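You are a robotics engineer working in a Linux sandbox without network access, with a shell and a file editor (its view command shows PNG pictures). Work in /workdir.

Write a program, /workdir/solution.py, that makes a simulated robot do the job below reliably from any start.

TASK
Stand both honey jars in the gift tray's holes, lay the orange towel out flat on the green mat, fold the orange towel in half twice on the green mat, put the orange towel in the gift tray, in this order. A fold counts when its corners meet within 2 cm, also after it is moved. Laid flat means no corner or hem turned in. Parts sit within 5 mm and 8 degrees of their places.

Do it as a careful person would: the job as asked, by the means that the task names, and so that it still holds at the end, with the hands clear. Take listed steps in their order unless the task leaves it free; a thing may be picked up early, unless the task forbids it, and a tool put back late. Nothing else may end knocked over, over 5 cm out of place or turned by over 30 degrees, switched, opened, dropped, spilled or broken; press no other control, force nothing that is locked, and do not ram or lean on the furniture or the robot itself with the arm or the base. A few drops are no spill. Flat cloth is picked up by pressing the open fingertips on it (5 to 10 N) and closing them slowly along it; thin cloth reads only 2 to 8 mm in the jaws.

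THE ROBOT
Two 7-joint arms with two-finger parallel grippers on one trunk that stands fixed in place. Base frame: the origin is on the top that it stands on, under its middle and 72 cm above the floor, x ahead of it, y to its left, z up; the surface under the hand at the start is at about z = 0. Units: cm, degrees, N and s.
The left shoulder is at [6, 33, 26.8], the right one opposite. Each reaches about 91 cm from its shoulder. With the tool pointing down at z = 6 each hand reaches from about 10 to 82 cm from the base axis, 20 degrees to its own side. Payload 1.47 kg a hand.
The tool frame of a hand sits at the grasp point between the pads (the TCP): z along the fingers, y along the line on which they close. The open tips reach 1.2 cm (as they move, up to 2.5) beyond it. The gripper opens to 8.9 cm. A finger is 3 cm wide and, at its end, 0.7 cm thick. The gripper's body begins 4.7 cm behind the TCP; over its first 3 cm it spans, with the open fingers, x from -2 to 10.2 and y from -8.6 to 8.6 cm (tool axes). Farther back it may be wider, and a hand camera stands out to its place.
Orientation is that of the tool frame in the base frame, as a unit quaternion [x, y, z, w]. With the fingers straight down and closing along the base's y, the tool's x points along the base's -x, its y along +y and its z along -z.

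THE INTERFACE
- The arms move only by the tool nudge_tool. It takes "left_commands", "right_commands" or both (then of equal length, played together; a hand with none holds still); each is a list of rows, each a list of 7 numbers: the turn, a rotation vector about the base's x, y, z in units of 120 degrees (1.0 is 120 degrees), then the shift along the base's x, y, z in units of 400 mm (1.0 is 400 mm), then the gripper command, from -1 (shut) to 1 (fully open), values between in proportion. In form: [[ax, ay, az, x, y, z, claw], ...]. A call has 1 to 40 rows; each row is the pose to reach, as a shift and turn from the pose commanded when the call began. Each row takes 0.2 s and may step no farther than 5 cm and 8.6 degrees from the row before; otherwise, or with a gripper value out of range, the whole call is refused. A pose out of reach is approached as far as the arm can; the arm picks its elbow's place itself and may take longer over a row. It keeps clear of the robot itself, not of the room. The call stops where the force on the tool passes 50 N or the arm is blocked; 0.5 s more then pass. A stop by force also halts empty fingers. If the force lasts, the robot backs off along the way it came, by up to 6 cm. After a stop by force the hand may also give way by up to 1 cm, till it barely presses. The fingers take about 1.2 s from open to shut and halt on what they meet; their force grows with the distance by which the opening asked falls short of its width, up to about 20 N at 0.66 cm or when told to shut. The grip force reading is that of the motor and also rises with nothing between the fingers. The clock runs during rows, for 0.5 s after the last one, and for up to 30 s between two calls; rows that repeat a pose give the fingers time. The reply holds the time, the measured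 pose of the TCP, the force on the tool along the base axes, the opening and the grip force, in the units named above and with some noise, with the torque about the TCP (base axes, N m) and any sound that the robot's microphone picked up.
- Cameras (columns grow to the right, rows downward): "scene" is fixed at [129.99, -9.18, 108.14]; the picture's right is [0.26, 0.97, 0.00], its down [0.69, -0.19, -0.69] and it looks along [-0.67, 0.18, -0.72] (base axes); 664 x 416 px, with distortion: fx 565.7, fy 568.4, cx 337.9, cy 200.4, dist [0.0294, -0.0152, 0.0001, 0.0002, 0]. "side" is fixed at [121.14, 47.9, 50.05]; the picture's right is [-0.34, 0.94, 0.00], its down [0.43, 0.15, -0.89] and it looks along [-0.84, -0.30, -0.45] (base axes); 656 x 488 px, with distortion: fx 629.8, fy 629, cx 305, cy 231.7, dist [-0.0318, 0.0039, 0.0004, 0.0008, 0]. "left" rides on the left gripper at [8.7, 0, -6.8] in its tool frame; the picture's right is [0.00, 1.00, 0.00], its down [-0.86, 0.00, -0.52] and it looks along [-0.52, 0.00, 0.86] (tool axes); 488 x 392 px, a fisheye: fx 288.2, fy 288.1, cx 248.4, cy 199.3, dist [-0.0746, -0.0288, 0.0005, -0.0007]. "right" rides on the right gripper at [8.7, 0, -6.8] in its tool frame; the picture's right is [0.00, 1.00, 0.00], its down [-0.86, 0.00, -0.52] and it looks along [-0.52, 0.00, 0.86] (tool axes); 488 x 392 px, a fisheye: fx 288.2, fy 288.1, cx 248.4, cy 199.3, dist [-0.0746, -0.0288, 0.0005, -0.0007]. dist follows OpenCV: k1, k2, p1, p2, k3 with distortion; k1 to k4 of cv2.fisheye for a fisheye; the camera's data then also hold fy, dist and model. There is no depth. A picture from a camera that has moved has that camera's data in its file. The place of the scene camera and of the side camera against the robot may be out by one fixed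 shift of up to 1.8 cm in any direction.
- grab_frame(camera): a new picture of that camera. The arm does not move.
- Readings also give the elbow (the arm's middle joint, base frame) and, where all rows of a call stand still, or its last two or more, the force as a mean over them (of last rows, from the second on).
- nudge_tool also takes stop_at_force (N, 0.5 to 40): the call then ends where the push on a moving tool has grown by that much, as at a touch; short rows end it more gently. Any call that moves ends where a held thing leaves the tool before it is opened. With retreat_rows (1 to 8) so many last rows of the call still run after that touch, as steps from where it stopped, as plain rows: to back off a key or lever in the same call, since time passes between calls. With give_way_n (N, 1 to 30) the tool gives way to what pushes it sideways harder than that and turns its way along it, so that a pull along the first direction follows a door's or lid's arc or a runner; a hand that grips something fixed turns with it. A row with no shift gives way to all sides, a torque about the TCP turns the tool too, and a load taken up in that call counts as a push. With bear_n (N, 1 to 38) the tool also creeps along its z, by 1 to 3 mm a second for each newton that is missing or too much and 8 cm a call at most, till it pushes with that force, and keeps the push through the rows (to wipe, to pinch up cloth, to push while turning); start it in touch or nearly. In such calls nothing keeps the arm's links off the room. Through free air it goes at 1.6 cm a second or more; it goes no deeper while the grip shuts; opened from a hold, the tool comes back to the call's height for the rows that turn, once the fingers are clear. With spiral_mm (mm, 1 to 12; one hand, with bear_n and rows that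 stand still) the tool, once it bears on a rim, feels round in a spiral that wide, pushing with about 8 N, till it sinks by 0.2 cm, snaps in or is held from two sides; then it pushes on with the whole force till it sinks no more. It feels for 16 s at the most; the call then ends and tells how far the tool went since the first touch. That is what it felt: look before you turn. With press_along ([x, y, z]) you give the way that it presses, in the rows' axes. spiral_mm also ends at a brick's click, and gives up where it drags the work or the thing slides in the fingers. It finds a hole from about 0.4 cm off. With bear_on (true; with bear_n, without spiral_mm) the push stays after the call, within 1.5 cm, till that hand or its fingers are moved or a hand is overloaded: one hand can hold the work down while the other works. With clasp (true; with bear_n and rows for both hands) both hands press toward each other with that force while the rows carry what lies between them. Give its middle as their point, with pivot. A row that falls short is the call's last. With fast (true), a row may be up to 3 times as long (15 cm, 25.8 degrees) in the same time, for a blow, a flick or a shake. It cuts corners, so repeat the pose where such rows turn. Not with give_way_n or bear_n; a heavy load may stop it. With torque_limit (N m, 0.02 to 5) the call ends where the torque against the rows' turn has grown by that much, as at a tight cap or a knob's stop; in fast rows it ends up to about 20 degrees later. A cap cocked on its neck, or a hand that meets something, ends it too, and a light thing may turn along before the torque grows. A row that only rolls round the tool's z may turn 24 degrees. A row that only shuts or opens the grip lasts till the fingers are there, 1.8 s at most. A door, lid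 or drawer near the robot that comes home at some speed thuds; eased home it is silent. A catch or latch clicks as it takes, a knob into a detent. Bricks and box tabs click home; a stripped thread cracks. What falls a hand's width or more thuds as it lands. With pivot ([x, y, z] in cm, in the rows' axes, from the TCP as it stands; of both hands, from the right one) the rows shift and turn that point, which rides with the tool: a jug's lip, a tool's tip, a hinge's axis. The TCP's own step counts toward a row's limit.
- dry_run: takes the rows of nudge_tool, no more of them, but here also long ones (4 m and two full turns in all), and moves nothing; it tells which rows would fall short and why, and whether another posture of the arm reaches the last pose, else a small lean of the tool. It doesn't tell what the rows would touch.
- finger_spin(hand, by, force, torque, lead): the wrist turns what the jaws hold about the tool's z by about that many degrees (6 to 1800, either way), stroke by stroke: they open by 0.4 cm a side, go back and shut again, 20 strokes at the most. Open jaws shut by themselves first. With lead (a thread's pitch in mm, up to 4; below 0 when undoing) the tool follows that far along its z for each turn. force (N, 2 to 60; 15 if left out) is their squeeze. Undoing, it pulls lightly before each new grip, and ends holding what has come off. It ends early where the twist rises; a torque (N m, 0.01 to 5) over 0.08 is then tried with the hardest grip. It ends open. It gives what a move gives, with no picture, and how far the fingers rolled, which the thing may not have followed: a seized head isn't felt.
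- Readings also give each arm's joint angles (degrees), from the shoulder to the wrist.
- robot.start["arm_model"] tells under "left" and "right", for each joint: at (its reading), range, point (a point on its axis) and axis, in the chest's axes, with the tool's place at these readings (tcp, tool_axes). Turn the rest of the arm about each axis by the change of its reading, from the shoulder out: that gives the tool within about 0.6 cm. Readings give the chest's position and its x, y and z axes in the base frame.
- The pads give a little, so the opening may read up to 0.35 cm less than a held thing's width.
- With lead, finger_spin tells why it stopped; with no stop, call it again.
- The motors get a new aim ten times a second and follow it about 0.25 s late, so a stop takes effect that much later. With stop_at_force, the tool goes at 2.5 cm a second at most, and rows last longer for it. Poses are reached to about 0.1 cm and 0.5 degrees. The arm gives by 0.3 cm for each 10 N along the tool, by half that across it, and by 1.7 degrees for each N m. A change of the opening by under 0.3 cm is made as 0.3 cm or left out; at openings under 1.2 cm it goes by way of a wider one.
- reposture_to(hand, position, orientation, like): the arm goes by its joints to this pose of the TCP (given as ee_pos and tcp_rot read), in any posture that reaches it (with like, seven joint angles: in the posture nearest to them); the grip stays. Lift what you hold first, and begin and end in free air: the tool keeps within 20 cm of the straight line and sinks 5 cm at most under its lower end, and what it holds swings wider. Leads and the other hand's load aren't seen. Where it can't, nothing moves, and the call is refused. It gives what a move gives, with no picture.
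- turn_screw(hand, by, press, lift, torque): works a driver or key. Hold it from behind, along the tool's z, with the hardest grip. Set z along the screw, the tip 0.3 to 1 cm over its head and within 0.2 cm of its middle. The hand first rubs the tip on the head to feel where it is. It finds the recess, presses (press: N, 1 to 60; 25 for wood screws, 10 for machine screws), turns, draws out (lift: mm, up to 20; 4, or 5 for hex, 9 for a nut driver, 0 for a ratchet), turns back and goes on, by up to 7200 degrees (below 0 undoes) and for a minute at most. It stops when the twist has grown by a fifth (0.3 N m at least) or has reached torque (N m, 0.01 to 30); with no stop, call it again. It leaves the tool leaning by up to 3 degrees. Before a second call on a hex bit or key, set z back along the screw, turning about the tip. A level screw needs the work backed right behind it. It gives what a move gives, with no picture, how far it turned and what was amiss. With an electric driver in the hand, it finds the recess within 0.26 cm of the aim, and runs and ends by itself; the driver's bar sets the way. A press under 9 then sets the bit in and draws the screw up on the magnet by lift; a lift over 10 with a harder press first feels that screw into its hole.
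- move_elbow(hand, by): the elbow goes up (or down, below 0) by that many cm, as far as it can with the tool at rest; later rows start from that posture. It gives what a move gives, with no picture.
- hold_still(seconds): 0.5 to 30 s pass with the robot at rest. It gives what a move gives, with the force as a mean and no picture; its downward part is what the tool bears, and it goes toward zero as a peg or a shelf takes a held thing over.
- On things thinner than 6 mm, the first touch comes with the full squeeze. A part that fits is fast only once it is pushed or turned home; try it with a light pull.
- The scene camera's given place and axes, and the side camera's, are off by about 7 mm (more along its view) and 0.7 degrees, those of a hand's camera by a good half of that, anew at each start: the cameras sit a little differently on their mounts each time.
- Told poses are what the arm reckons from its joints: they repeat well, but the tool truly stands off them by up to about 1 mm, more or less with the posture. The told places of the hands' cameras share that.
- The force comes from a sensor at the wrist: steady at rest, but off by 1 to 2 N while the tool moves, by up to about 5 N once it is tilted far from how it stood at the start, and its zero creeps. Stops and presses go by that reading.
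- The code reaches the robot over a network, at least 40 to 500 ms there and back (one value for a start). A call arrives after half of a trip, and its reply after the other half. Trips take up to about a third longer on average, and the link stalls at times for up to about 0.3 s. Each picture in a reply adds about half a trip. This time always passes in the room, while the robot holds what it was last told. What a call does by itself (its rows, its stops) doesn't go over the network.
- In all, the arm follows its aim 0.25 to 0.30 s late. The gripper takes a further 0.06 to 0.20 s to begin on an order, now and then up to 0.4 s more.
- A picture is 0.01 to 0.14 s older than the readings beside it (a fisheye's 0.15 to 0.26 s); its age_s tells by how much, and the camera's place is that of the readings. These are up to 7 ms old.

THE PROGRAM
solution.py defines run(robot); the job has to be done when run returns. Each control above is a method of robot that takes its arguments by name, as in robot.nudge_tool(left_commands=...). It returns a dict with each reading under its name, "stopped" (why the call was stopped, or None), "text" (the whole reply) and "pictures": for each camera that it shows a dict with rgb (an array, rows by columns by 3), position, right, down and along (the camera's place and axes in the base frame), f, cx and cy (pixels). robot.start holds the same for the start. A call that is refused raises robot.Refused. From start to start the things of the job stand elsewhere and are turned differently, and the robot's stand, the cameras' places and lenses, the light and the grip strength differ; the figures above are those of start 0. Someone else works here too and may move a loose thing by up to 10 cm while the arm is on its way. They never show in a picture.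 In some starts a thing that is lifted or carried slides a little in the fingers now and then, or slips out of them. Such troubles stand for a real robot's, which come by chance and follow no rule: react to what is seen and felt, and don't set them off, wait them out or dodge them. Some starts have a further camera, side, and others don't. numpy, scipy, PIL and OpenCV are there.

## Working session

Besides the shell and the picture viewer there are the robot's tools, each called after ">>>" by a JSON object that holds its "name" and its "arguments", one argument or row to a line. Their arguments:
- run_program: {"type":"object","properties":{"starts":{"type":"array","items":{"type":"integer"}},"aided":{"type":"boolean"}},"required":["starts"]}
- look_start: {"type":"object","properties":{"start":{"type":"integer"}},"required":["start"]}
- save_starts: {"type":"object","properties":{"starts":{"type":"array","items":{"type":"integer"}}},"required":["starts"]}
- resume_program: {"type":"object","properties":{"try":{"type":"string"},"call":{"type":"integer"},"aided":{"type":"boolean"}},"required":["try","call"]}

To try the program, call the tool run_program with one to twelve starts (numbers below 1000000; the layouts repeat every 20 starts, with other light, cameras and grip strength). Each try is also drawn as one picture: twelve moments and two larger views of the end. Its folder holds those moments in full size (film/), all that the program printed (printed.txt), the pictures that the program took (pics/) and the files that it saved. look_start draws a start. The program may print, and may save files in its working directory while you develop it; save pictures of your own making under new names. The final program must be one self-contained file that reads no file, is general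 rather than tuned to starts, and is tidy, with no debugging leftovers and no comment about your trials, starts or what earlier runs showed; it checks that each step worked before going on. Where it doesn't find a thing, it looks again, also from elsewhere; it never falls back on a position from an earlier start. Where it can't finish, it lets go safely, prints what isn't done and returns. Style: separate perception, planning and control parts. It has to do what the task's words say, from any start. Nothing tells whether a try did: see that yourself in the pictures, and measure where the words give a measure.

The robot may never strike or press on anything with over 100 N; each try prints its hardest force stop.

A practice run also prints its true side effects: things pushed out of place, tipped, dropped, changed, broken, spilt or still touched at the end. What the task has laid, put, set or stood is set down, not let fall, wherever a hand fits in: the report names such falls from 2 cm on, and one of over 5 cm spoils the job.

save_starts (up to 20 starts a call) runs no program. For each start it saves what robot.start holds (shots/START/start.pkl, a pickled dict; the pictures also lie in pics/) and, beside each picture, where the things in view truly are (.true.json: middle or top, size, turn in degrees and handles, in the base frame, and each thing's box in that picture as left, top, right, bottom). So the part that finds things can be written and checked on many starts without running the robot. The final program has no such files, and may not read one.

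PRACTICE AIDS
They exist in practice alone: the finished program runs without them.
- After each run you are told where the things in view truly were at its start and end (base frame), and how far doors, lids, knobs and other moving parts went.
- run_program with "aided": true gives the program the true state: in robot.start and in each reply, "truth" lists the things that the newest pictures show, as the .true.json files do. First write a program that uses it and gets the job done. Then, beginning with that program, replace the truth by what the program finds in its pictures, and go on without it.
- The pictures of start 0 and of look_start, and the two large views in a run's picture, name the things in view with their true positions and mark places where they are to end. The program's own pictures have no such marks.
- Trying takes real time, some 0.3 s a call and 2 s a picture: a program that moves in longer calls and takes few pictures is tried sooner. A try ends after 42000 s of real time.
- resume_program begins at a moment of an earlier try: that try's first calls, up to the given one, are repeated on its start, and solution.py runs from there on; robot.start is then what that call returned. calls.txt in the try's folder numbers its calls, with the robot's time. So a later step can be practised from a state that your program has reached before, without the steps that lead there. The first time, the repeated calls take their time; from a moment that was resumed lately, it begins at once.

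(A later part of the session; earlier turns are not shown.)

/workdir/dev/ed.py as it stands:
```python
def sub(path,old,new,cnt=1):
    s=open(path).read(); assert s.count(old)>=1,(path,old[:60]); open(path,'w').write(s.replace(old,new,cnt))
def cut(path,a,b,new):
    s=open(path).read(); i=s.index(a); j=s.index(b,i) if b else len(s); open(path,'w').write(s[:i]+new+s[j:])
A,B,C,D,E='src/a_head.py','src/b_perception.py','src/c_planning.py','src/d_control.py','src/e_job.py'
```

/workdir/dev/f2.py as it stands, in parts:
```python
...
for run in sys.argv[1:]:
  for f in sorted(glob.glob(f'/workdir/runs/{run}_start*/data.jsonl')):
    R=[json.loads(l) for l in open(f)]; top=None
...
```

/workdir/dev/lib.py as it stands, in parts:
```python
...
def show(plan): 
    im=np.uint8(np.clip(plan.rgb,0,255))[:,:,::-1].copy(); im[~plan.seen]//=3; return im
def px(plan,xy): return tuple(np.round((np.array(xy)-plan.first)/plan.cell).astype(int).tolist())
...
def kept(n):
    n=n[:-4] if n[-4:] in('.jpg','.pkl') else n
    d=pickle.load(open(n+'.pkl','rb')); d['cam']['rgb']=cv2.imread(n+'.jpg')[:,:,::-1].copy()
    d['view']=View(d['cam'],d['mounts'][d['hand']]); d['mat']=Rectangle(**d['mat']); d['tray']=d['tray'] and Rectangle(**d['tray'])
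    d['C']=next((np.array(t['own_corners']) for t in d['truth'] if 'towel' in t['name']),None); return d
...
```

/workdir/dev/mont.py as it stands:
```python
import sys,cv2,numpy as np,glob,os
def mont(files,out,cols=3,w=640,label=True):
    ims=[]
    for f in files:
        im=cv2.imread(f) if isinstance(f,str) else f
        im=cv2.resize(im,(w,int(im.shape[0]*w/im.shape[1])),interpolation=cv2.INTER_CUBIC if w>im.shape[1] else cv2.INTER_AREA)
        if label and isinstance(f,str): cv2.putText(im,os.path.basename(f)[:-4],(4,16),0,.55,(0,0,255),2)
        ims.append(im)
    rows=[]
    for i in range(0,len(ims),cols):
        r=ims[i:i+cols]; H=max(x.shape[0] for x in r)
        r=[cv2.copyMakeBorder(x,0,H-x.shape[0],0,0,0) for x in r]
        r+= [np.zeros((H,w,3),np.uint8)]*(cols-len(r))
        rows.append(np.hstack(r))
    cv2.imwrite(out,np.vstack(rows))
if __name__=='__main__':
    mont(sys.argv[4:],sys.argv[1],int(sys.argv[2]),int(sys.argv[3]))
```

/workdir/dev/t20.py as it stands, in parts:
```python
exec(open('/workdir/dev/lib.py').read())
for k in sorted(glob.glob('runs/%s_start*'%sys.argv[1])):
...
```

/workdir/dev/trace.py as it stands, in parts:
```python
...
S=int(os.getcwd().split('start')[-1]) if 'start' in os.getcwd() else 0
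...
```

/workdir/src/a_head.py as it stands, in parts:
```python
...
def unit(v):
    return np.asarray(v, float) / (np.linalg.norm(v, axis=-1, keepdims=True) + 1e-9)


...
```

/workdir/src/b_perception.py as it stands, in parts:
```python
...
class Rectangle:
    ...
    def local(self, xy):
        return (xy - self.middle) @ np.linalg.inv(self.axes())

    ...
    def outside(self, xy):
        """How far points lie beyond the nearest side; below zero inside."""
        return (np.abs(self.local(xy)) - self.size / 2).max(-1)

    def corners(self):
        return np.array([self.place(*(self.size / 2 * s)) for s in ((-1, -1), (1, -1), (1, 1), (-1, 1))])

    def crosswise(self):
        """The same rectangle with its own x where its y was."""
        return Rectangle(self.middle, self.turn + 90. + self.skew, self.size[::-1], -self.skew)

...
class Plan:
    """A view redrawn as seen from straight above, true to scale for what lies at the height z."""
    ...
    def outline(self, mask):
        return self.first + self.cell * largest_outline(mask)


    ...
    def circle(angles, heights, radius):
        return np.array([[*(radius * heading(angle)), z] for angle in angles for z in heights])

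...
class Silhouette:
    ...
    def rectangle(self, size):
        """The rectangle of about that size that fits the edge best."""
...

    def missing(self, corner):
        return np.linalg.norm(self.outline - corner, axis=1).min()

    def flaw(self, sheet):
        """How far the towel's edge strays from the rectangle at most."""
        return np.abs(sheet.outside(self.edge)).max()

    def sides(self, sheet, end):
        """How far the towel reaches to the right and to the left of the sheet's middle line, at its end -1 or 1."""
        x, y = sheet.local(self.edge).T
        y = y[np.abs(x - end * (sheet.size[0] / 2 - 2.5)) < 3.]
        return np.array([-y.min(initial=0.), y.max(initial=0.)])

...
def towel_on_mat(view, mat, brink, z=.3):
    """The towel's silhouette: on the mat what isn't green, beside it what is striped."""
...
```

View /workdir/dev/m.png

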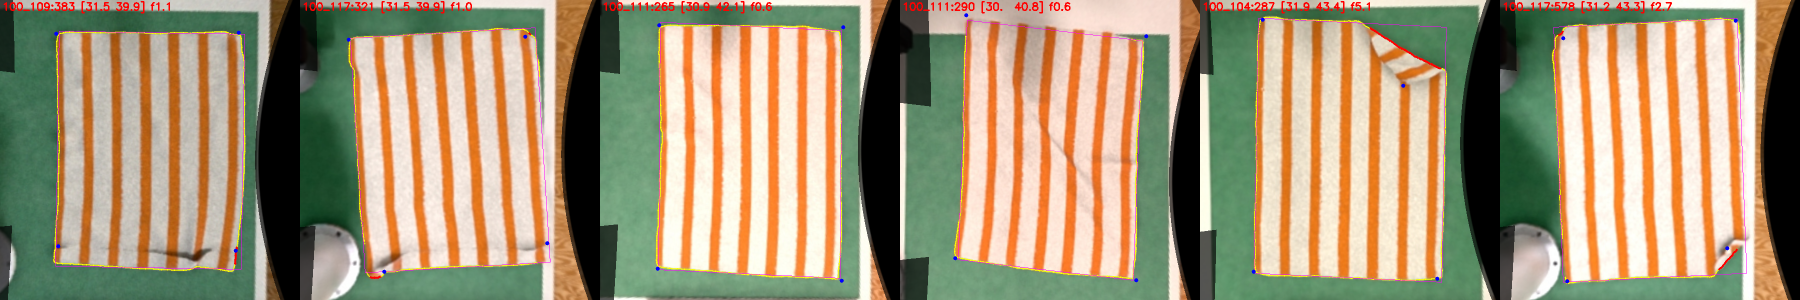

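```bash
cd /workdir && grep -E "^ 2[678][0-9]\." runs/100_start111/log.txt | sed -E 's/ o[01]\..*//; s/ +/ /g' | cut -c1-200; cat > /tmp/e.py <<'EOF'
exec(open('dev/ed.py').read())
cut(B,'    def missing','    def flaw','''    def bluntness(self, sheet, corner):
        """How far the towel ends short of the place where its two hems would meet; 0 if they can't be made out."""
        def from_corner(xy):
            return (sheet.local(corner) - sheet.local(xy)) * np.sign(sheet.local(corner))

        points, meeting = from_corner(self.edge), []
        for across, along in (points.T, points.T[::-1]):
            hem = (np.abs(along - 3.8) < 1.5) & (across < along)
            if hem.sum() < 8:
                return np.linalg.norm(self.outline - corner, axis=1).min() * (np.abs(sheet.outside(self.edge)).max() > 1.5)
            meeting.append(np.percentile(across[hem], 30))
        reach = np.sort(from_corner(np.r_[self.edge, self.outline]).sum(1))[2]
        return (reach - np.minimum(meeting, .7).sum()) / np.sqrt(2)

    def missing(self, corner):
        return np.linalg.norm(self.outline - corner, axis=1).min()

''')
EOF
python3 /tmp/e.py; cat > dev/t21.py <<'EOF'
exec(open('/workdir/dev/lib.py').read())
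out=[]
for run in sys.argv[1:]:
  for f in sorted(glob.glob(f'runs/{run}_start*/data.jsonl')):
    for r in map(json.loads,open(f)):
        if r['tag']=='rect' and np.prod(r['size'])>1000 and (r['open'] or 0)>.94:
            d=kept(r['pic']); S=towel_on_mat(d['view'],d['mat'],d['brink']); R=S.rectangle(np.array([31.5,43]))
            for c in R.corners():
                p=Plan(d['view'],c+1.5*unit(R.middle-c),3.6,.3,.06); im=show(p); q=min(d['C'],key=lambda q:np.linalg.norm(q[:2]-c)); b=S.bluntness(R,c)
                cv2.circle(im,px(p,q[:2]),3,(255,0,0),-1); cv2.putText(im,'b%.2f m%.1f z%.1f'%(b,S.missing(c),q[2]),(1,10),0,.38,(0,0,255),1); out.append((b,im))
out.sort(key=lambda o:-o[0]); print(len(out),np.percentile([o[0] for o in out],[10,30,50,70]))
mont([o[1] for o in out[3:45]],'dev/m.png',14,120)
EOF
python3 dev/t21.py 073 100
```

```text
 260.1 stroke l[25.8,30.8,8.6] w0.00 r[25.7,-1.2,8.4] w0.00 C[[54.1,37.5,0.1],[22.9,35.4,0.1],[23.1,-6.0,0.1],[54.4,-5.6,0.1]]
 264.5 rectangle R([38.6 15.3] 2.7 [30.9 42.1] -2.4)
 264.5 flaw 0.64
 267.7 reposture right [-128 75 132 133 -49 107 17]
 283.9 stroke l[24.9,24.4,2.6] w0.00 r[24.7,-7.8,8.4] w0.00 C[[51.8,32.5,0.1],[22.2,29.9,0.1],[23.2,-12.1,4.4],[53.4,-9.0,0.1]]
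 285.3 smooth_corner 
 289.7 rectangle R([37.1 10.4] 6.7 [30. 40.8] -4.6)
 289.7 flaw 0.61
 289.7 !! spread the towel does not lie flat l[31.6,15.3,37.4] w8.87 r[31.0,-51.2,27.9] w8.87 C[[51.7,32.5,0.1],[20.9,28.8,0.1],[22.8,-12.5,0.2],[53.4,-9.0,0.1]]
160 [0.   0.27 0.41 0.62]
```

View /workdir/dev/m.png

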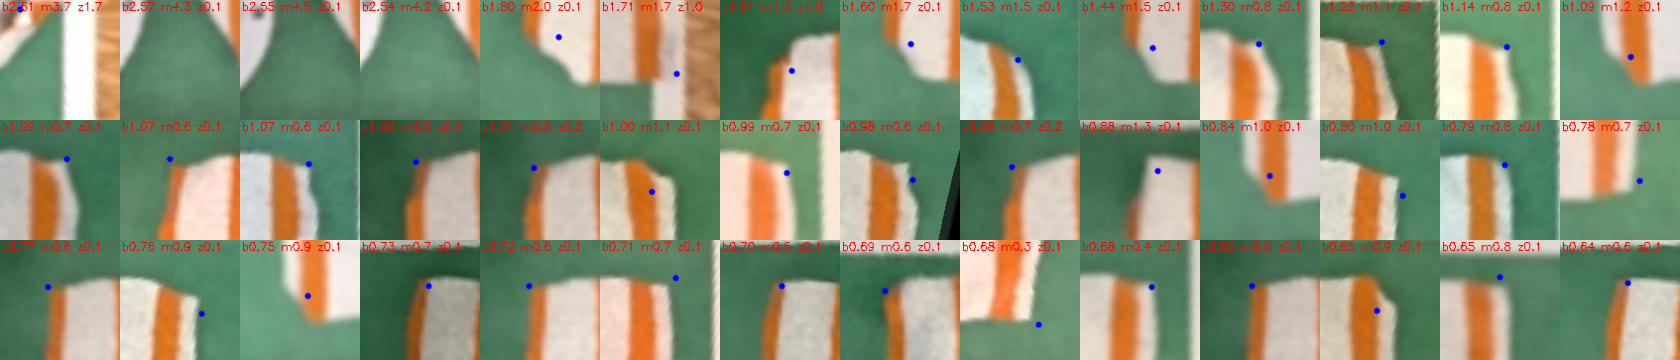

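```bash
cd /workdir && cat > /tmp/e.py <<'EOF'
exec(open('dev/ed.py').read())
cut(B,'    def bluntness','    def missing','''    def bluntness(self, corner):
        """The smallest angle of the outline near that place: about 100 at a corner, more where that is turned in."""
        near = np.flatnonzero(np.linalg.norm(self.outline - corner, axis=1) < min(self.missing(corner) + .3, 1.4))
        before, after = (unit(np.roll(self.outline, cells, 0)[near] - self.outline[near]) for cells in (9, -9))
        return np.degrees(np.arccos((before * after).sum(1))).min(initial=180.)

''')
EOF
python3 /tmp/e.py; sed -i 's/S.bluntness(R,c)/S.bluntness(c)/; s/b%.2f/b%.0f/; s/out\[3:45\]/out[8:50]/' dev/t21.py; python3 dev/t21.py 073 100
```

```text
160 [ 96.33 102.68 113.96 115.24]
```

View /workdir/dev/m.png

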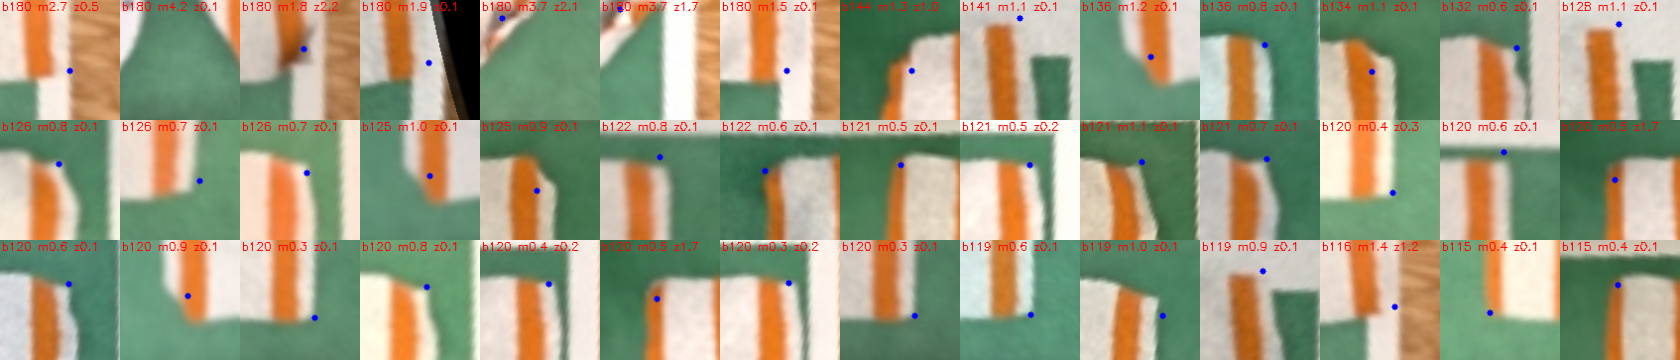

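```bash
cd /workdir && python3 - <<'EOF'
exec(open('dev/ed.py').read())
cut(B,'    def bluntness','    def missing','')
EOF
cat > dev/t22.py <<'EOF'
exec(open('/workdir/dev/lib.py').read())
np.set_printoptions(precision=1)
for run in sys.argv[1:]:
  for f in sorted(glob.glob(f'runs/{run}_start*/data.jsonl')):
    new=False
    for r in map(json.loads,open(f)):
        if r['tag']=='spread': new=r['R'][4]
        if r['tag']=='rect' and 500<np.prod(r['size'])<1000 and new:
            d=kept(r['pic']); S=towel_on_mat(d['view'],d['mat'],d['brink'],.6); R=S.rectangle(np.array([21.5,31.5])); C=d['C']; o=np.argsort(C[:,1])
            print(f.split('start')[1][:3],new,np.array([2*S.sides(R.crosswise(),e).sum()-new for e in(-1,1)]),np.array([S.sides(R,e).sum() for e in(-1,1)]),'true',np.abs(C[o[0]]-C[o[1]]),np.abs(C[o[2]]-C[o[3]])); new=False
EOF
python3 dev/t22.py 073 100
```

```text
61/ 43.45 [0.5 0.1] [32.3 32.9] true [0.1 0.9 0.1] [0.3 0.9 0.3]
69/ 43.16 [0.3 0.2] [32.  32.4] true [0.6 0.7 0.5] [0.  1.2 0.1]
71/ 43.21 [0.2 0.1] [31.8 32.4] true [0.1 0.8 0.2] [0.4 1.  0.1]
73/ 42.79 [0.3 0.6] [31.8 32.2] true [0.1 1.1 0.2] [0.3 0.8 0.1]
100 43.12 [0.1 0.2] [31.9 32.3] true [0.3 0.9 0. ] [0.8 2.  0.7]
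102 43.0 [0.9 0.6] [32.1 32.4] true [1.9 1.2 0.6] [0.3 1.1 0.7]
103 43.27 [4.1 0.4] [32.1 33. ] true [3.9 1.7 0.5] [0.4 1.5 0.3]
104 43.63 [0.4 0.2] [32.2 33.2] true [0.7 1.9 0.6] [0.3 1.1 0.1]
109 42.85 [3.7 0.6] [32.2 33.8] true [2.8 3.3 1.8] [0.1 2.4 0.1]
113 43.23 [0.2 0.2] [31.9 32.2] true [0.6 0.5 0.3] [0.3 0.9 0.5]
117 43.45 [0.1 0.6] [32.2 32.2] true [0.1 0.3 0. ] [0.4 0.6 0.9]
119 42.95 [ 0.3 -0. ] [31.6 31.9] true [0.2 0.6 0.3] [0.  0.5 0.2]
```

```bash
cd /workdir && wc -l src/*.py && cat src/a_head.py src/b_perception.py
```

```text
   57 src/a_head.py
  458 src/b_perception.py
  261 src/c_planning.py
  247 src/d_control.py
  509 src/e_job.py
 1532 total
"""Stand the honey jars in the gift tray, spread the towel on the mat, fold it twice and put it in the tray.

Lengths are in cm, angles in degrees, forces in N, all in the robot's base frame.
"""
from contextlib import suppress
from dataclasses import dataclass, replace
from itertools import product

import cv2
import numpy as np
from scipy.optimize import differential_evolution, least_squares
from scipy.spatial.transform import Rotation

cv2.setNumThreads(1)

HANDS = ('left', 'right')
SHOULDER = {'left': np.array([6., 33.]), 'right': np.array([6., -33.])}
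FEET, FOOT_RADIUS = (*SHOULDER.values(), np.zeros(2)), 6.3
CAMERA_IN_TOOL = (8.7, 0., -6.8)
WRIST_TO_TOOL, FULL_GAP = 25.8, 8.9

MAT_SIZE = 46., 51.
JAR_RADIUS, JAR_HEIGHT, LID_RADIUS = 2.6, 7.6, 2.52
JAR_GRIP, JAR_GAP = 6.3, 7.
TRAY_SIZE, TRAY_RIM, TRAY_FLOOR = np.array([36., 21.8]), 3.6, .5
HOLES, HOLE_RADIUS, HOLE_RIM = ((-14.2, -7.), (-14.2, 7.)), 2.78, 2.5
COMPARTMENT, COMPARTMENT_SIZE = (3.5, 0.), np.array([27.5, 20.4])
TOWEL_LENGTH, TOWEL_WIDTH = 43., 31.5
PACKET_SIZE = np.array([TOWEL_LENGTH, TOWEL_WIDTH]) / 2
STRIPE_PITCH = 4.85
ONE_LAYER = .125
ATTEMPTS = 10


class Setback(Exception):
    """A step did not come out as planned."""


def unit(v):
    return np.asarray(v, float) / (np.linalg.norm(v, axis=-1, keepdims=True) + 1e-9)


def heading(angle):
    return np.array([np.cos(np.radians(angle)), np.sin(np.radians(angle))])


def bearing(v):
    return float(np.degrees(np.arctan2(v[1], v[0])))


def normal(v):
    return np.array([-v[1], v[0]])


def nearest_turn(angle, wanted, period=180.):
    """The angle, changed by whole periods, that comes closest to the wanted one."""
    return angle + period * round((wanted - angle) / period)


# --------------------------------------------------------------- perception

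@dataclass
class Rectangle:
    """A rectangle on the table; one of cloth may be out of square by its skew."""
    middle: np.ndarray
    turn: float
    size: np.ndarray
    skew: float = 0.

    def axes(self):
        return np.array([heading(self.turn), heading(self.turn + 90 + self.skew)])

    def local(self, xy):
        return (xy - self.middle) @ np.linalg.inv(self.axes())

    def place(self, x, y):
        return self.middle + np.array([x, y]) @ self.axes()

    def outside(self, xy):
        """How far points lie beyond the nearest side; below zero inside."""
        return (np.abs(self.local(xy)) - self.size / 2).max(-1)

    def corners(self):
        return np.array([self.place(*(self.size / 2 * s)) for s in ((-1, -1), (1, -1), (1, 1), (-1, 1))])

    def crosswise(self):
        """The same rectangle with its own x where its y was."""
        return Rectangle(self.middle, self.turn + 90. + self.skew, self.size[::-1], -self.skew)

    @staticmethod
    def around(points):
        middle, size, turn = cv2.minAreaRect(np.float32(points))
        upright = nearest_turn(turn, 0., 90.)
        return Rectangle(np.array(middle), upright, np.array(size[::-1] if round((upright - turn) / 90) % 2 else size))


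class View:
    """A picture of a hand's fisheye camera, taken with open fingers; mount corrects the camera's told place."""

    def __init__(self, picture, mount=np.zeros(6)):
        self.picture = picture
        told = np.array([picture['right'], picture['down'], picture['along']], float)
        self.origin = np.array(picture['position'], float) + mount[:3] @ told
        self.axes = Rotation.from_rotvec(mount[3:], degrees=True).as_matrix() @ told
        self.focus = np.array([picture['f'], picture['fy']])
        self.centre = np.array([picture['cx'], picture['cy']])

    def bend(self, angle):
        return angle * np.polyval([*self.picture['dist'][3::-1], 1.], angle ** 2)

    def pixels(self, points):
        d = (points - self.origin) @ self.axes.T
        off = np.linalg.norm(d[..., :2], axis=-1, keepdims=True) + 1e-9
        return self.centre + self.focus * d[..., :2] / off * self.bend(np.minimum(np.arctan2(off, d[..., 2:]), 1.2))

    def on_level(self, pixels, z=0.):
        d = (pixels - self.centre) / self.focus
        off = np.linalg.norm(d, axis=-1, keepdims=True) + 1e-9
        angles = np.linspace(0, 1.2, 240)
        rays = np.concatenate([d / off * np.tan(np.interp(off, self.bend(angles), angles)), np.ones_like(off)], -1)
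        rays = rays @ self.axes
        return self.origin[:2] + rays[..., :2] * (z - self.origin[2]) / np.minimum(rays[..., 2:], -1e-3)

    def shows(self, pixels):
        """Whether the pixels lie in the picture and clear of the hand's own fingers and body."""
        across, down = np.moveaxis(pixels - self.centre, -1, 0)
        framed = ((pixels > 2) & (pixels < np.array(self.picture['rgb'].shape[1::-1]) - 3)).all(-1)
        return framed & (np.hypot(across, down) < 245) & (down < 142) & ((down < 36) | (np.abs(across) < 72))


class Plan:
    """A view redrawn as seen from straight above, true to scale for what lies at the height z."""

    def __init__(self, view, middle, reach, z=0., cell=.15):
        steps = np.arange(-reach, reach, cell)
        self.cell, self.z, self.first = cell, z, np.asarray(middle) - reach
        self.xy = np.stack(np.meshgrid(steps, steps), -1) + middle
        pixels = view.pixels(np.dstack([self.xy, np.full(self.xy.shape[:2], z)]))
        self.seen = view.shows(pixels)
        self.rgb = cv2.remap(np.float32(view.picture['rgb']), np.float32(pixels), None, cv2.INTER_LINEAR)

    def disc(self, width):
        return cv2.getStructuringElement(cv2.MORPH_ELLIPSE, (int(width / self.cell) | 1,) * 2)

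    def morph(self, mask, how, width):
        return cv2.morphologyEx(np.uint8(mask), how, self.disc(width)) > 0

    def blur(self, image, width):
        return cv2.GaussianBlur(np.float32(image), (0, 0), width / self.cell)

    def outline(self, mask):
        return self.first + self.cell * largest_outline(mask)


def largest_outline(mask):
    outlines = cv2.findContours(np.uint8(mask), cv2.RETR_EXTERNAL, cv2.CHAIN_APPROX_NONE)[0]
    return max(outlines, key=cv2.contourArea)[:, 0].astype(float) if outlines else np.zeros((0, 2))


def is_green(rgb, white=1.03):
    """white is the ratio of green to red that white things have in this light."""
    red, green, blue = np.moveaxis(np.float32(rgb), -1, 0)
    return (green > 1.2 * white * red + 3) & (green > 1.02 * blue + 2)


def warmth(rgb):
    """Near 0 for white and grey, about 0.25 for pale wood, over 0.5 for orange and gold."""
    return (rgb[..., 0] - rgb[..., 2]) / (rgb[..., 0] + rgb[..., 2] + 10.)


def is_orange(rgb):
    return (warmth(rgb) > .38) & (rgb[..., 0] > 1.25 * rgb[..., 1])


def snap_to_edge(rgb, pixels):
    """Moves pixels near an edge of the mat's green to the steepest place of that edge."""
    red = cv2.GaussianBlur(np.float32(rgb[..., 0]), (0, 0), .9)
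    slope = np.dstack([cv2.Sobel(red, cv2.CV_32F, 1, 0), cv2.Sobel(red, cv2.CV_32F, 0, 1)])
    offsets = np.linspace(-2.5, 2.5, 11)
    for _ in range(2):
        across = cv2.remap(slope, np.float32(pixels[None]), None, cv2.INTER_LINEAR)[0]
        across /= np.linalg.norm(across, axis=1, keepdims=True) + 1e-6
        samples = cv2.remap(slope, np.float32(pixels + offsets[:, None, None] * across), None, cv2.INTER_LINEAR)
        weight = np.maximum((samples * across).sum(-1), 0) ** 3 + 1e-6
        pixels = pixels + (offsets @ weight / weight.sum(0))[:, None] * across
    return pixels


def mat_edge(view):
    """Pixels on the outline of the green area."""
    pixels = largest_outline(is_green(cv2.GaussianBlur(view.picture['rgb'], (0, 0), .8)))[::4]
    pixels = pixels[view.shows(pixels)]
    return snap_to_edge(view.picture['rgb'], pixels) if len(pixels) else pixels


def mat_points(view):
    return view.on_level(mat_edge(view))


def rough_mat(view):
    points = mat_points(view)
    return Rectangle.around(points) if len(points) > 60 else None


def fit_mat(pictures, mat):
    """Fits the mat's sides and the cameras' mounts to one another; pictures is a list of (hand, picture)."""
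    edges = [mat_edge(View(picture)) for _, picture in pictures]

    def unpack(p):
        return Rectangle(p[:2], p[2], p[3:5]), dict(zip(HANDS, p[5:].reshape(2, 6)))

    def misfit(p):
        sides, mounts = unpack(p)
        return [sides.outside(View(picture, mounts[hand]).on_level(edge))
                for (hand, picture), edge in zip(pictures, edges)]

    p = np.r_[mat.middle, mat.turn, mat.size, np.zeros(12)]
    size = np.sort(MAT_SIZE)[np.argsort(mat.size)]
    for slack in (3., 1., .5, .25):
        p = least_squares(lambda q: np.r_[slack * np.tanh(np.concatenate(misfit(q)) / slack), 6. * (q[3:5] - size), 1.5 * q[5:]],
                          p, max_nfev=12).x
    return unpack(p)


def find_brink(view, mat):
    """The x at which the table ends, beyond the mat."""
    first = mat.middle[0] + mat.size[0] / 2 + .7
    plan = Plan(view, (first + 6., mat.middle[1]), 6., cell=.1)
    steps = np.linalg.norm(np.diff(np.median(plan.blur(plan.rgb, .2), axis=0), axis=0), axis=1)
    return first + plan.cell * (steps.argmax() + .5)


def edge_directions(plan):
    """For each cell twice the direction of its edge, as a complex number of size 1 where the edge is clear."""
    shades = np.log(plan.blur(plan.rgb, plan.cell) + 8)
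    slope = cv2.Sobel(shades, cv2.CV_32F, 1, 0) + 1j * cv2.Sobel(shades, cv2.CV_32F, 0, 1)
    edges = (slope ** 2).sum(-1)
    return edges / (np.abs(edges) + .05) * plan.seen


def ring(radius, middle=(0., 0.)):
    """A drawing of a circle: its points and their normals as complex numbers."""
    spokes = np.exp(2j * np.pi * np.arange(0, 1, .01 / radius))
    return complex(*middle) + radius * spokes, spokes


def frame(size, middle=(0., 0.)):
    corners = Rectangle(np.array(middle), 0., np.array(size)).corners() @ [1, 1j]
    sides = [np.linspace(a, b, int(8 * abs(b - a))) for a, b in zip(corners, np.roll(corners, -1))]
    return np.concatenate(sides), np.concatenate([np.full(len(s), 1j * np.exp(1j * np.angle(s[1] - s[0]))) for s in sides])


def match(plan, edges, points, normals):
    """How well a drawing fits the edges at each cell, from -1 to 1."""
    half = int(np.abs(np.r_[points.real, points.imag]).max() / plan.cell) + 4
    stencil = np.zeros((2 * half + 1,) * 2, complex)
    cells = np.int32(np.round([points.imag / plan.cell, points.real / plan.cell])) + half
    np.add.at(stencil, tuple(cells), normals ** 2 / len(points))
    return sum(cv2.filter2D(np.float32(part(edges)), -1, plan.blur(part(stencil), .9 * plan.cell),
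                            borderType=cv2.BORDER_CONSTANT) for part in (np.real, np.imag))


def best_fit(plan, fit, step):
    """The highest score that fit(turn) gives to any cell, with its place and turn."""
    def best_of(turns):
        scores = ((fit(turn), turn) for turn in turns)
        score, turn = max(scores, key=lambda pair: pair[0].max())
        return score.max(), plan.xy[np.unravel_index(score.argmax(), score.shape)], turn

    return best_of(best_of(range(-180, 180, step))[2] + step * np.linspace(-.6, .6, 11))


def circles(plan, radius, least):
    """Middles of round edges of about that radius and how clear they are, the clearest first."""
    edges = edge_directions(plan)
    score = np.max([match(plan, edges, *ring(radius + more)) for more in (-.12, 0., .12)], axis=0)
    peaks = np.argwhere((score > least) & (score >= cv2.dilate(score, plan.disc(4 * radius))))
    found = []
    for row, column in sorted(peaks, key=lambda peak: -score[tuple(peak)]):
        top = np.s_[max(row - 3, 0):row + 4, max(column - 3, 0):column + 4]
        weight = np.maximum(score[top] - .85 * score[row, column], 0)
        found.append((np.tensordot(weight, plan.xy[top], 2) / weight.sum(), score[row, column]))
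    return found


def find_tray(view):
    """The tray by its rim and its holes, which lie at its own minus x end; None if it isn't seen well."""
    plan = Plan(view, view.origin[:2], 45., TRAY_RIM - .3, .35)
    edges = edge_directions(plan)
    parts = [frame(TRAY_SIZE)] + [ring(HOLE_RADIUS, hole) for hole in HOLES]
    points, normals = (np.concatenate(part) for part in zip(*parts))

    def fit(turn):
        spin = np.exp(1j * np.radians(turn))
        return match(plan, edges, points * spin, normals * spin)

    score, middle, turn = best_fit(plan, fit, 4)
    tray = Rectangle(middle, turn, TRAY_SIZE)
    wooden = np.mean(warmth(plan.rgb[plan.seen & (tray.outside(plan.xy) < 0)]) > .03) > .7
    return tray if score > .5 and wooden else None


def find_hole(view, near):
    found = circles(Plan(view, near, 5., HOLE_RIM, .1), HOLE_RADIUS, .52)
    return next((hole for hole, _ in found if np.linalg.norm(hole - near) < 1.2), None)


def find_lids(view, near, reach, z=JAR_HEIGHT):
    """Middles of golden lids at the height z. One that is pale with glare has to be the clearer in outline."""
    plan = Plan(view, near, reach, z, .1 if reach < 16 else .15)
    lids = []
    for middle, clarity in circles(plan, LID_RADIUS, .42):
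        red, green, blue = plan.blur(plan.rgb, .15)[np.linalg.norm(plan.xy - middle, axis=-1) < .8 * LID_RADIUS].T + 1
        yellowness, redness = np.median(green / blue), np.median(red / green)
        if (yellowness > 1.08 and .85 < redness < 1.38 and np.std(red / green) < .11
                and clarity > np.interp(yellowness / redness ** 1.5, [1., 1.2, 1.65], [.78, .66, .42])):
            lids.append(middle)
    return lids


def find_standing_jars(views, near, reach):
    """Where all the views agree that a lid is at the height of a standing jar's."""
    lids = (find_lids(view, near, reach + 3., JAR_HEIGHT + TRAY_FLOOR / 2) for view in views)
    return [np.mean(same, axis=0) for same in product(*lids) if np.ptp(same, axis=0).max() < .9]


def honey_and_gold(plan):
    """How much each cell looks like honey and like a lid, from 0 to 1."""
    warm, red = plan.seen * warmth(plan.rgb), plan.rgb[..., 0] + 1.
    yellow = np.interp(plan.rgb[..., 1] / red, [.68, .84], [0., 1.])
    bright = np.interp(red / np.percentile(red, 80), [.4, .6], [0., 1.])
    return np.interp(warm, [.42, .66], [0., 1.]) * (1 - yellow) * bright, np.interp(warm, [.25, .47], [0., 1.]) * yellow


def jar_drawing(lid_first):
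    """Starts and ends of strokes along a jar's edges, spots on its honey and spots on its lid.

    z is the jar's axis and x faces the viewer, who sees either its lid or its base.
    """
    def circle(angles, heights, radius):
        return np.array([[*(radius * heading(angle)), z] for angle in angles for z in heights])

    def edges(by):
        front, whole = np.arange(-85, 90, 17) + 10 * by, np.arange(0, 360, 12) + 10 * by
        return np.r_[circle(whole if lid_first else front, [3.8], LID_RADIUS), circle(front, [2.6], LID_RADIUS),
                     circle(front, [1.8], 2.35), circle(front if lid_first else whole, [-3.5], 2.35),
                     circle((-85, 85), np.linspace(-3.2, 1.5, 12) + by, 2.4)]

    face, flank = np.arange(0, 360, 45), np.linspace(-60, 60, 8)
    honey = circle(flank, [-2.], 2.4) if lid_first else circle(face, [-3.5], 1.6)
    lid = circle(face, [3.8], 1.6) if lid_first else circle(flank, [3.4], LID_RADIUS)
    return edges(-.1), edges(.1), np.r_[honey, circle(flank, (-3., 0.), 2.4)], np.r_[lid, circle(flank, [3.2], LID_RADIUS)]


def fit_jar(views, near, reach, standing):
    """The middle of a jar that rests any way up near that place, and its axis toward the lid; or None."""
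    plans = [Plan(view, near, reach + 10., 4.5, .14) for view in views]
    cues = [plan.blur(np.dstack([edges.real, edges.imag, *honey_and_gold(plan)]), .2)
            for plan, edges in zip(plans, map(edge_directions, plans))]
    drawings = np.array([np.concatenate(jar_drawing(lid_first)) for lid_first in (False, True)])
    parts = np.cumsum([len(part) for part in jar_drawing(True)])[:-1]

    def score(view, plan, cue, middle, axis):
        sight = view.origin - middle
        side, points = unit(np.cross(axis, sight)), drawings[np.int8((sight * axis).sum(1) > 0)]
        rays = points @ np.stack([np.cross(side, axis), side, axis], 1) - sight[:, None]
        xy = view.origin[:2] + rays[..., :2] * (plan.z - view.origin[2]) / rays[..., 2:]
        seen = cv2.remap(cue, np.float32((xy - plan.first) / plan.cell), None, cv2.INTER_LINEAR)
        starts, ends, honey, lid = np.split(np.dstack([seen, xy]), parts, 1)
        edges = -(starts[..., :2] @ [1, 1j] * (unit((ends - starts)[..., 4:]) @ [1, -1j]) ** 2).real
        return edges.mean(1) + .7 * np.sqrt(honey[..., 2].mean(1) * lid[..., 3].mean(1))

    def misfit(p):
        middle, axis = p[:3].T, unit(p[3:].T)
        taken = sum(np.linalg.norm(middle[:, :2] - jar, axis=1) < 4.5 for jar in standing)
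        sunk = JAR_HEIGHT / 2 * np.abs(axis[:, 2]) + JAR_RADIUS * np.hypot(*axis[:, :2].T) > middle[:, 2] + .7
        return taken + sunk - np.mean([score(*each, middle, axis) for each in zip(views, plans, cues)], axis=0)

    bounds = [*zip(near - reach, near + reach), (2.2, 7.8), (-1., 1.), (-1., 1.), (-1., 1.)]
    best = min((differential_evolution(misfit, bounds, maxiter=70, popsize=40, seed=seed, polish=False,
                                       updating='deferred', vectorized=True) for seed in range(len(views))),
               key=lambda fit: fit.fun)
    return (best.x[:3], unit(best.x[3:])) if best.fun < -.65 else None


def find_stray_jars(view, standing):
    """Roughly where jars seem to rest, any way up, apart from the standing ones."""
    plan = Plan(view, view.origin[:2], 36., JAR_HEIGHT / 2, .25)
    density = plan.blur(sum(honey_and_gold(plan)), 1.5)
    for jar in standing:
        density[np.linalg.norm(plan.xy - view.on_level(view.pixels(np.r_[jar, JAR_GRIP]), plan.z), axis=-1) < 4.5] = 0.
    peaks = (density > .2) & (density >= cv2.dilate(density, plan.disc(7.)))
    fits = (fit_jar([view], near, 3., standing) for near in plan.xy[peaks][np.argsort(-density[peaks])][:4])
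    return [fit[0][:2] for fit in fits if fit]


def find_heap(view, mat, tray):
    """The place where orange stripes lie thickest on the table, or None."""
    plan = Plan(view, view.origin[:2], 45., 2., .25)
    warm = warmth(plan.blur(plan.rgb, .2))
    pale_or_green = (warm < .22) & (plan.rgb.max(-1) > 45) & plan.seen
    table = plan.morph(plan.morph(pale_or_green, cv2.MORPH_OPEN, .8), cv2.MORPH_CLOSE, 5.)
    stripes = is_orange(plan.rgb) & table & plan.seen & (tray.outside(plan.xy) > 2.5) & (mat.outside(plan.xy) < 30)
    density = plan.blur(stripes, 3.)
    return plan.xy[np.unravel_index(density.argmax(), density.shape)] if density.max() > .08 else None


def clear_of_robot(xy):
    return np.min([np.linalg.norm(xy - foot, axis=-1) for foot in FEET], axis=0) - FOOT_RADIUS


def stripe_bearing(view, xy):
    """The bearing of the towel's stripes round that place, from -90 to 90; they run along its long hems."""
    return np.degrees(np.angle(-edge_directions(Plan(view, xy, 3.5, 1.)).sum())) / 2


class Silhouette:
    """The outline of the towel, from the cells of a plan that it covers; edge is the part that is seen sharply."""

    def __init__(self, plan, cloth, sharp):
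        cells = largest_outline(cloth).astype(int)
        self.outline = plan.first + plan.cell * cells
        self.inside, self.warmth = plan.xy[cloth], warmth(plan.rgb[cloth])
        self.edge = self.outline[sharp[cells[:, 1], cells[:, 0]]]
        if len(self.edge) < 80:
            raise Setback('the towel is not where it should be')

    def tip(self, direction):
        """The point that sticks out farthest in that direction, and the way from it into the cloth."""
        tip = self.outline[np.argmax(self.outline @ direction)]
        return tip, unit(self.inside[np.linalg.norm(self.inside - tip, axis=1) < 4.5].mean(0) - tip)

    def rectangle(self, size):
        """The rectangle of about that size that fits the edge best."""
        rough = Rectangle.around(self.outline)

        def unpack(p):
            return Rectangle(p[:2], p[2], p[3:5], p[5])

        def misfit(p):
            return np.r_[unpack(p).outside(self.edge), .7 * (p[3:5] - size), .1 * p[5]]

        return unpack(least_squares(misfit, np.r_[rough.middle, rough.turn, rough.size, 0.], loss='soft_l1', f_scale=.2).x)

    def missing(self, corner):
        return np.linalg.norm(self.outline - corner, axis=1).min()

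    def flaw(self, sheet):
        """How far the towel's edge strays from the rectangle at most."""
        return np.abs(sheet.outside(self.edge)).max()

    def sides(self, sheet, end):
        """How far the towel reaches to the right and to the left of the sheet's middle line, at its end -1 or 1."""
        x, y = sheet.local(self.edge).T
        y = y[np.abs(x - end * (sheet.size[0] / 2 - 2.5)) < 3.]
        return np.array([-y.min(initial=0.), y.max(initial=0.)])

    def stripe_phase(self, xy, inward):
        """Where the top layer's stripes lie, going inward from that point of a long hem, as a complex number."""
        depth, along = ((self.inside - xy) @ np.c_[inward, normal(inward)]).T
        window = (np.abs(depth - STRIPE_PITCH) < STRIPE_PITCH / 2) & (np.abs(along) < 1.2)
        if not window.any():
            raise Setback('the towel is out of shape')
        return (self.warmth[window] - self.warmth[window].mean()) @ np.exp(2j * np.pi * depth[window] / STRIPE_PITCH)

    def shortfall(self, packet, end, hem_phase):
        """How far a packet's top or bottom layer ends short of its open side, at its end -1 or 1.

        The top layer shows it by its stripes. The bottom one is as long as what the top one leaves of the width.
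        """
        sides = self.sides(packet, end)
        phase = self.stripe_phase(packet.place(end * (packet.size[0] / 2 - 2.), -sides[0]), packet.axes()[1])
        top = (np.angle(phase / hem_phase, deg=True) / 360 * STRIPE_PITCH + 1.) % STRIPE_PITCH - 1.
        return top, 2 * sides.sum() - top - TOWEL_WIDTH


def towel_on_mat(view, mat, brink, z=.3):
    """The towel's silhouette: on the mat what isn't green, beside it what is striped."""
    plan = Plan(view, mat.middle, 32., z)
    rgb = plan.blur(plan.rgb, .12)
    clear = plan.seen & (clear_of_robot(plan.xy) > .8) & (plan.xy[..., 0] > SHOULDER['left'][0] + 2.)
    field = clear & (mat.outside(plan.xy) < -.5)
    beside = clear & ~field & (plan.xy < [brink - .5, mat.middle[1] + 20.]).all(-1) & (plan.xy[..., 0] > 15.)
    red, green, _ = np.r_[rgb[field & ~is_green(rgb) & ~is_orange(rgb)], np.ones((1, 3))].T
    cloth = plan.morph(field & ~is_green(rgb, np.median(green / (red + .01))), cv2.MORPH_OPEN, .7)
    cloth &= plan.morph(plan.morph(cloth, cv2.MORPH_OPEN, 1.7), cv2.MORPH_DILATE, 3.5)
    stripes = plan.morph(beside & is_orange(rgb), cv2.MORPH_OPEN, .4)
    cloth |= beside & plan.morph(cloth | stripes, cv2.MORPH_CLOSE, 8.)
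    towel = Silhouette(plan, cloth, plan.morph(field, cv2.MORPH_ERODE, .5))
    pixels = view.pixels(np.c_[towel.edge, np.full(len(towel.edge), z)])
    towel.edge = view.on_level(snap_to_edge(view.picture['rgb'], pixels), z)
    return towel


def towel_in_tray(view, compartment):
    """The towel's silhouette: what is paler or redder than the tray's wooden floor."""
    plan = Plan(view, compartment.middle, 19., TRAY_FLOOR + .6)
    shade = np.log(plan.blur(plan.rgb, .12) + 5.) @ [1., -1., 0.]
    floor = plan.seen & (compartment.outside(plan.xy) < -.2)
    white, orange = np.percentile(shade[floor], [10, 95])
    share = (shade - white) / max(orange - white, .2)
    wood = np.median(np.r_[share[floor & (np.abs(share - .4) < .25)], .35])
    cloth = plan.morph(floor & (share < .4 * wood), cv2.MORPH_OPEN, .6)
    cloth |= floor & plan.morph(cloth, cv2.MORPH_DILATE, 7.) & (share > .4 + .6 * wood)
    return Silhouette(plan, plan.morph(plan.morph(cloth, cv2.MORPH_CLOSE, 1.8), cv2.MORPH_OPEN, .9), floor)


def is_even(sides):
    """Whether a sheet, lifted a little by its middle line, has drawn in all its layers alike at both ends."""
    return np.abs(np.diff(sides)).max() < 1.5 and np.max(sides) < TOWEL_WIDTH / 2 - 2.15


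def is_neat(cloth, folded, size):
    """Whether the layers of a folded towel cover one another: any that is out of place adds to the outline."""
    return cloth.flaw(folded) < 1.3 and np.abs(folded.size - size).max() < 1.
```

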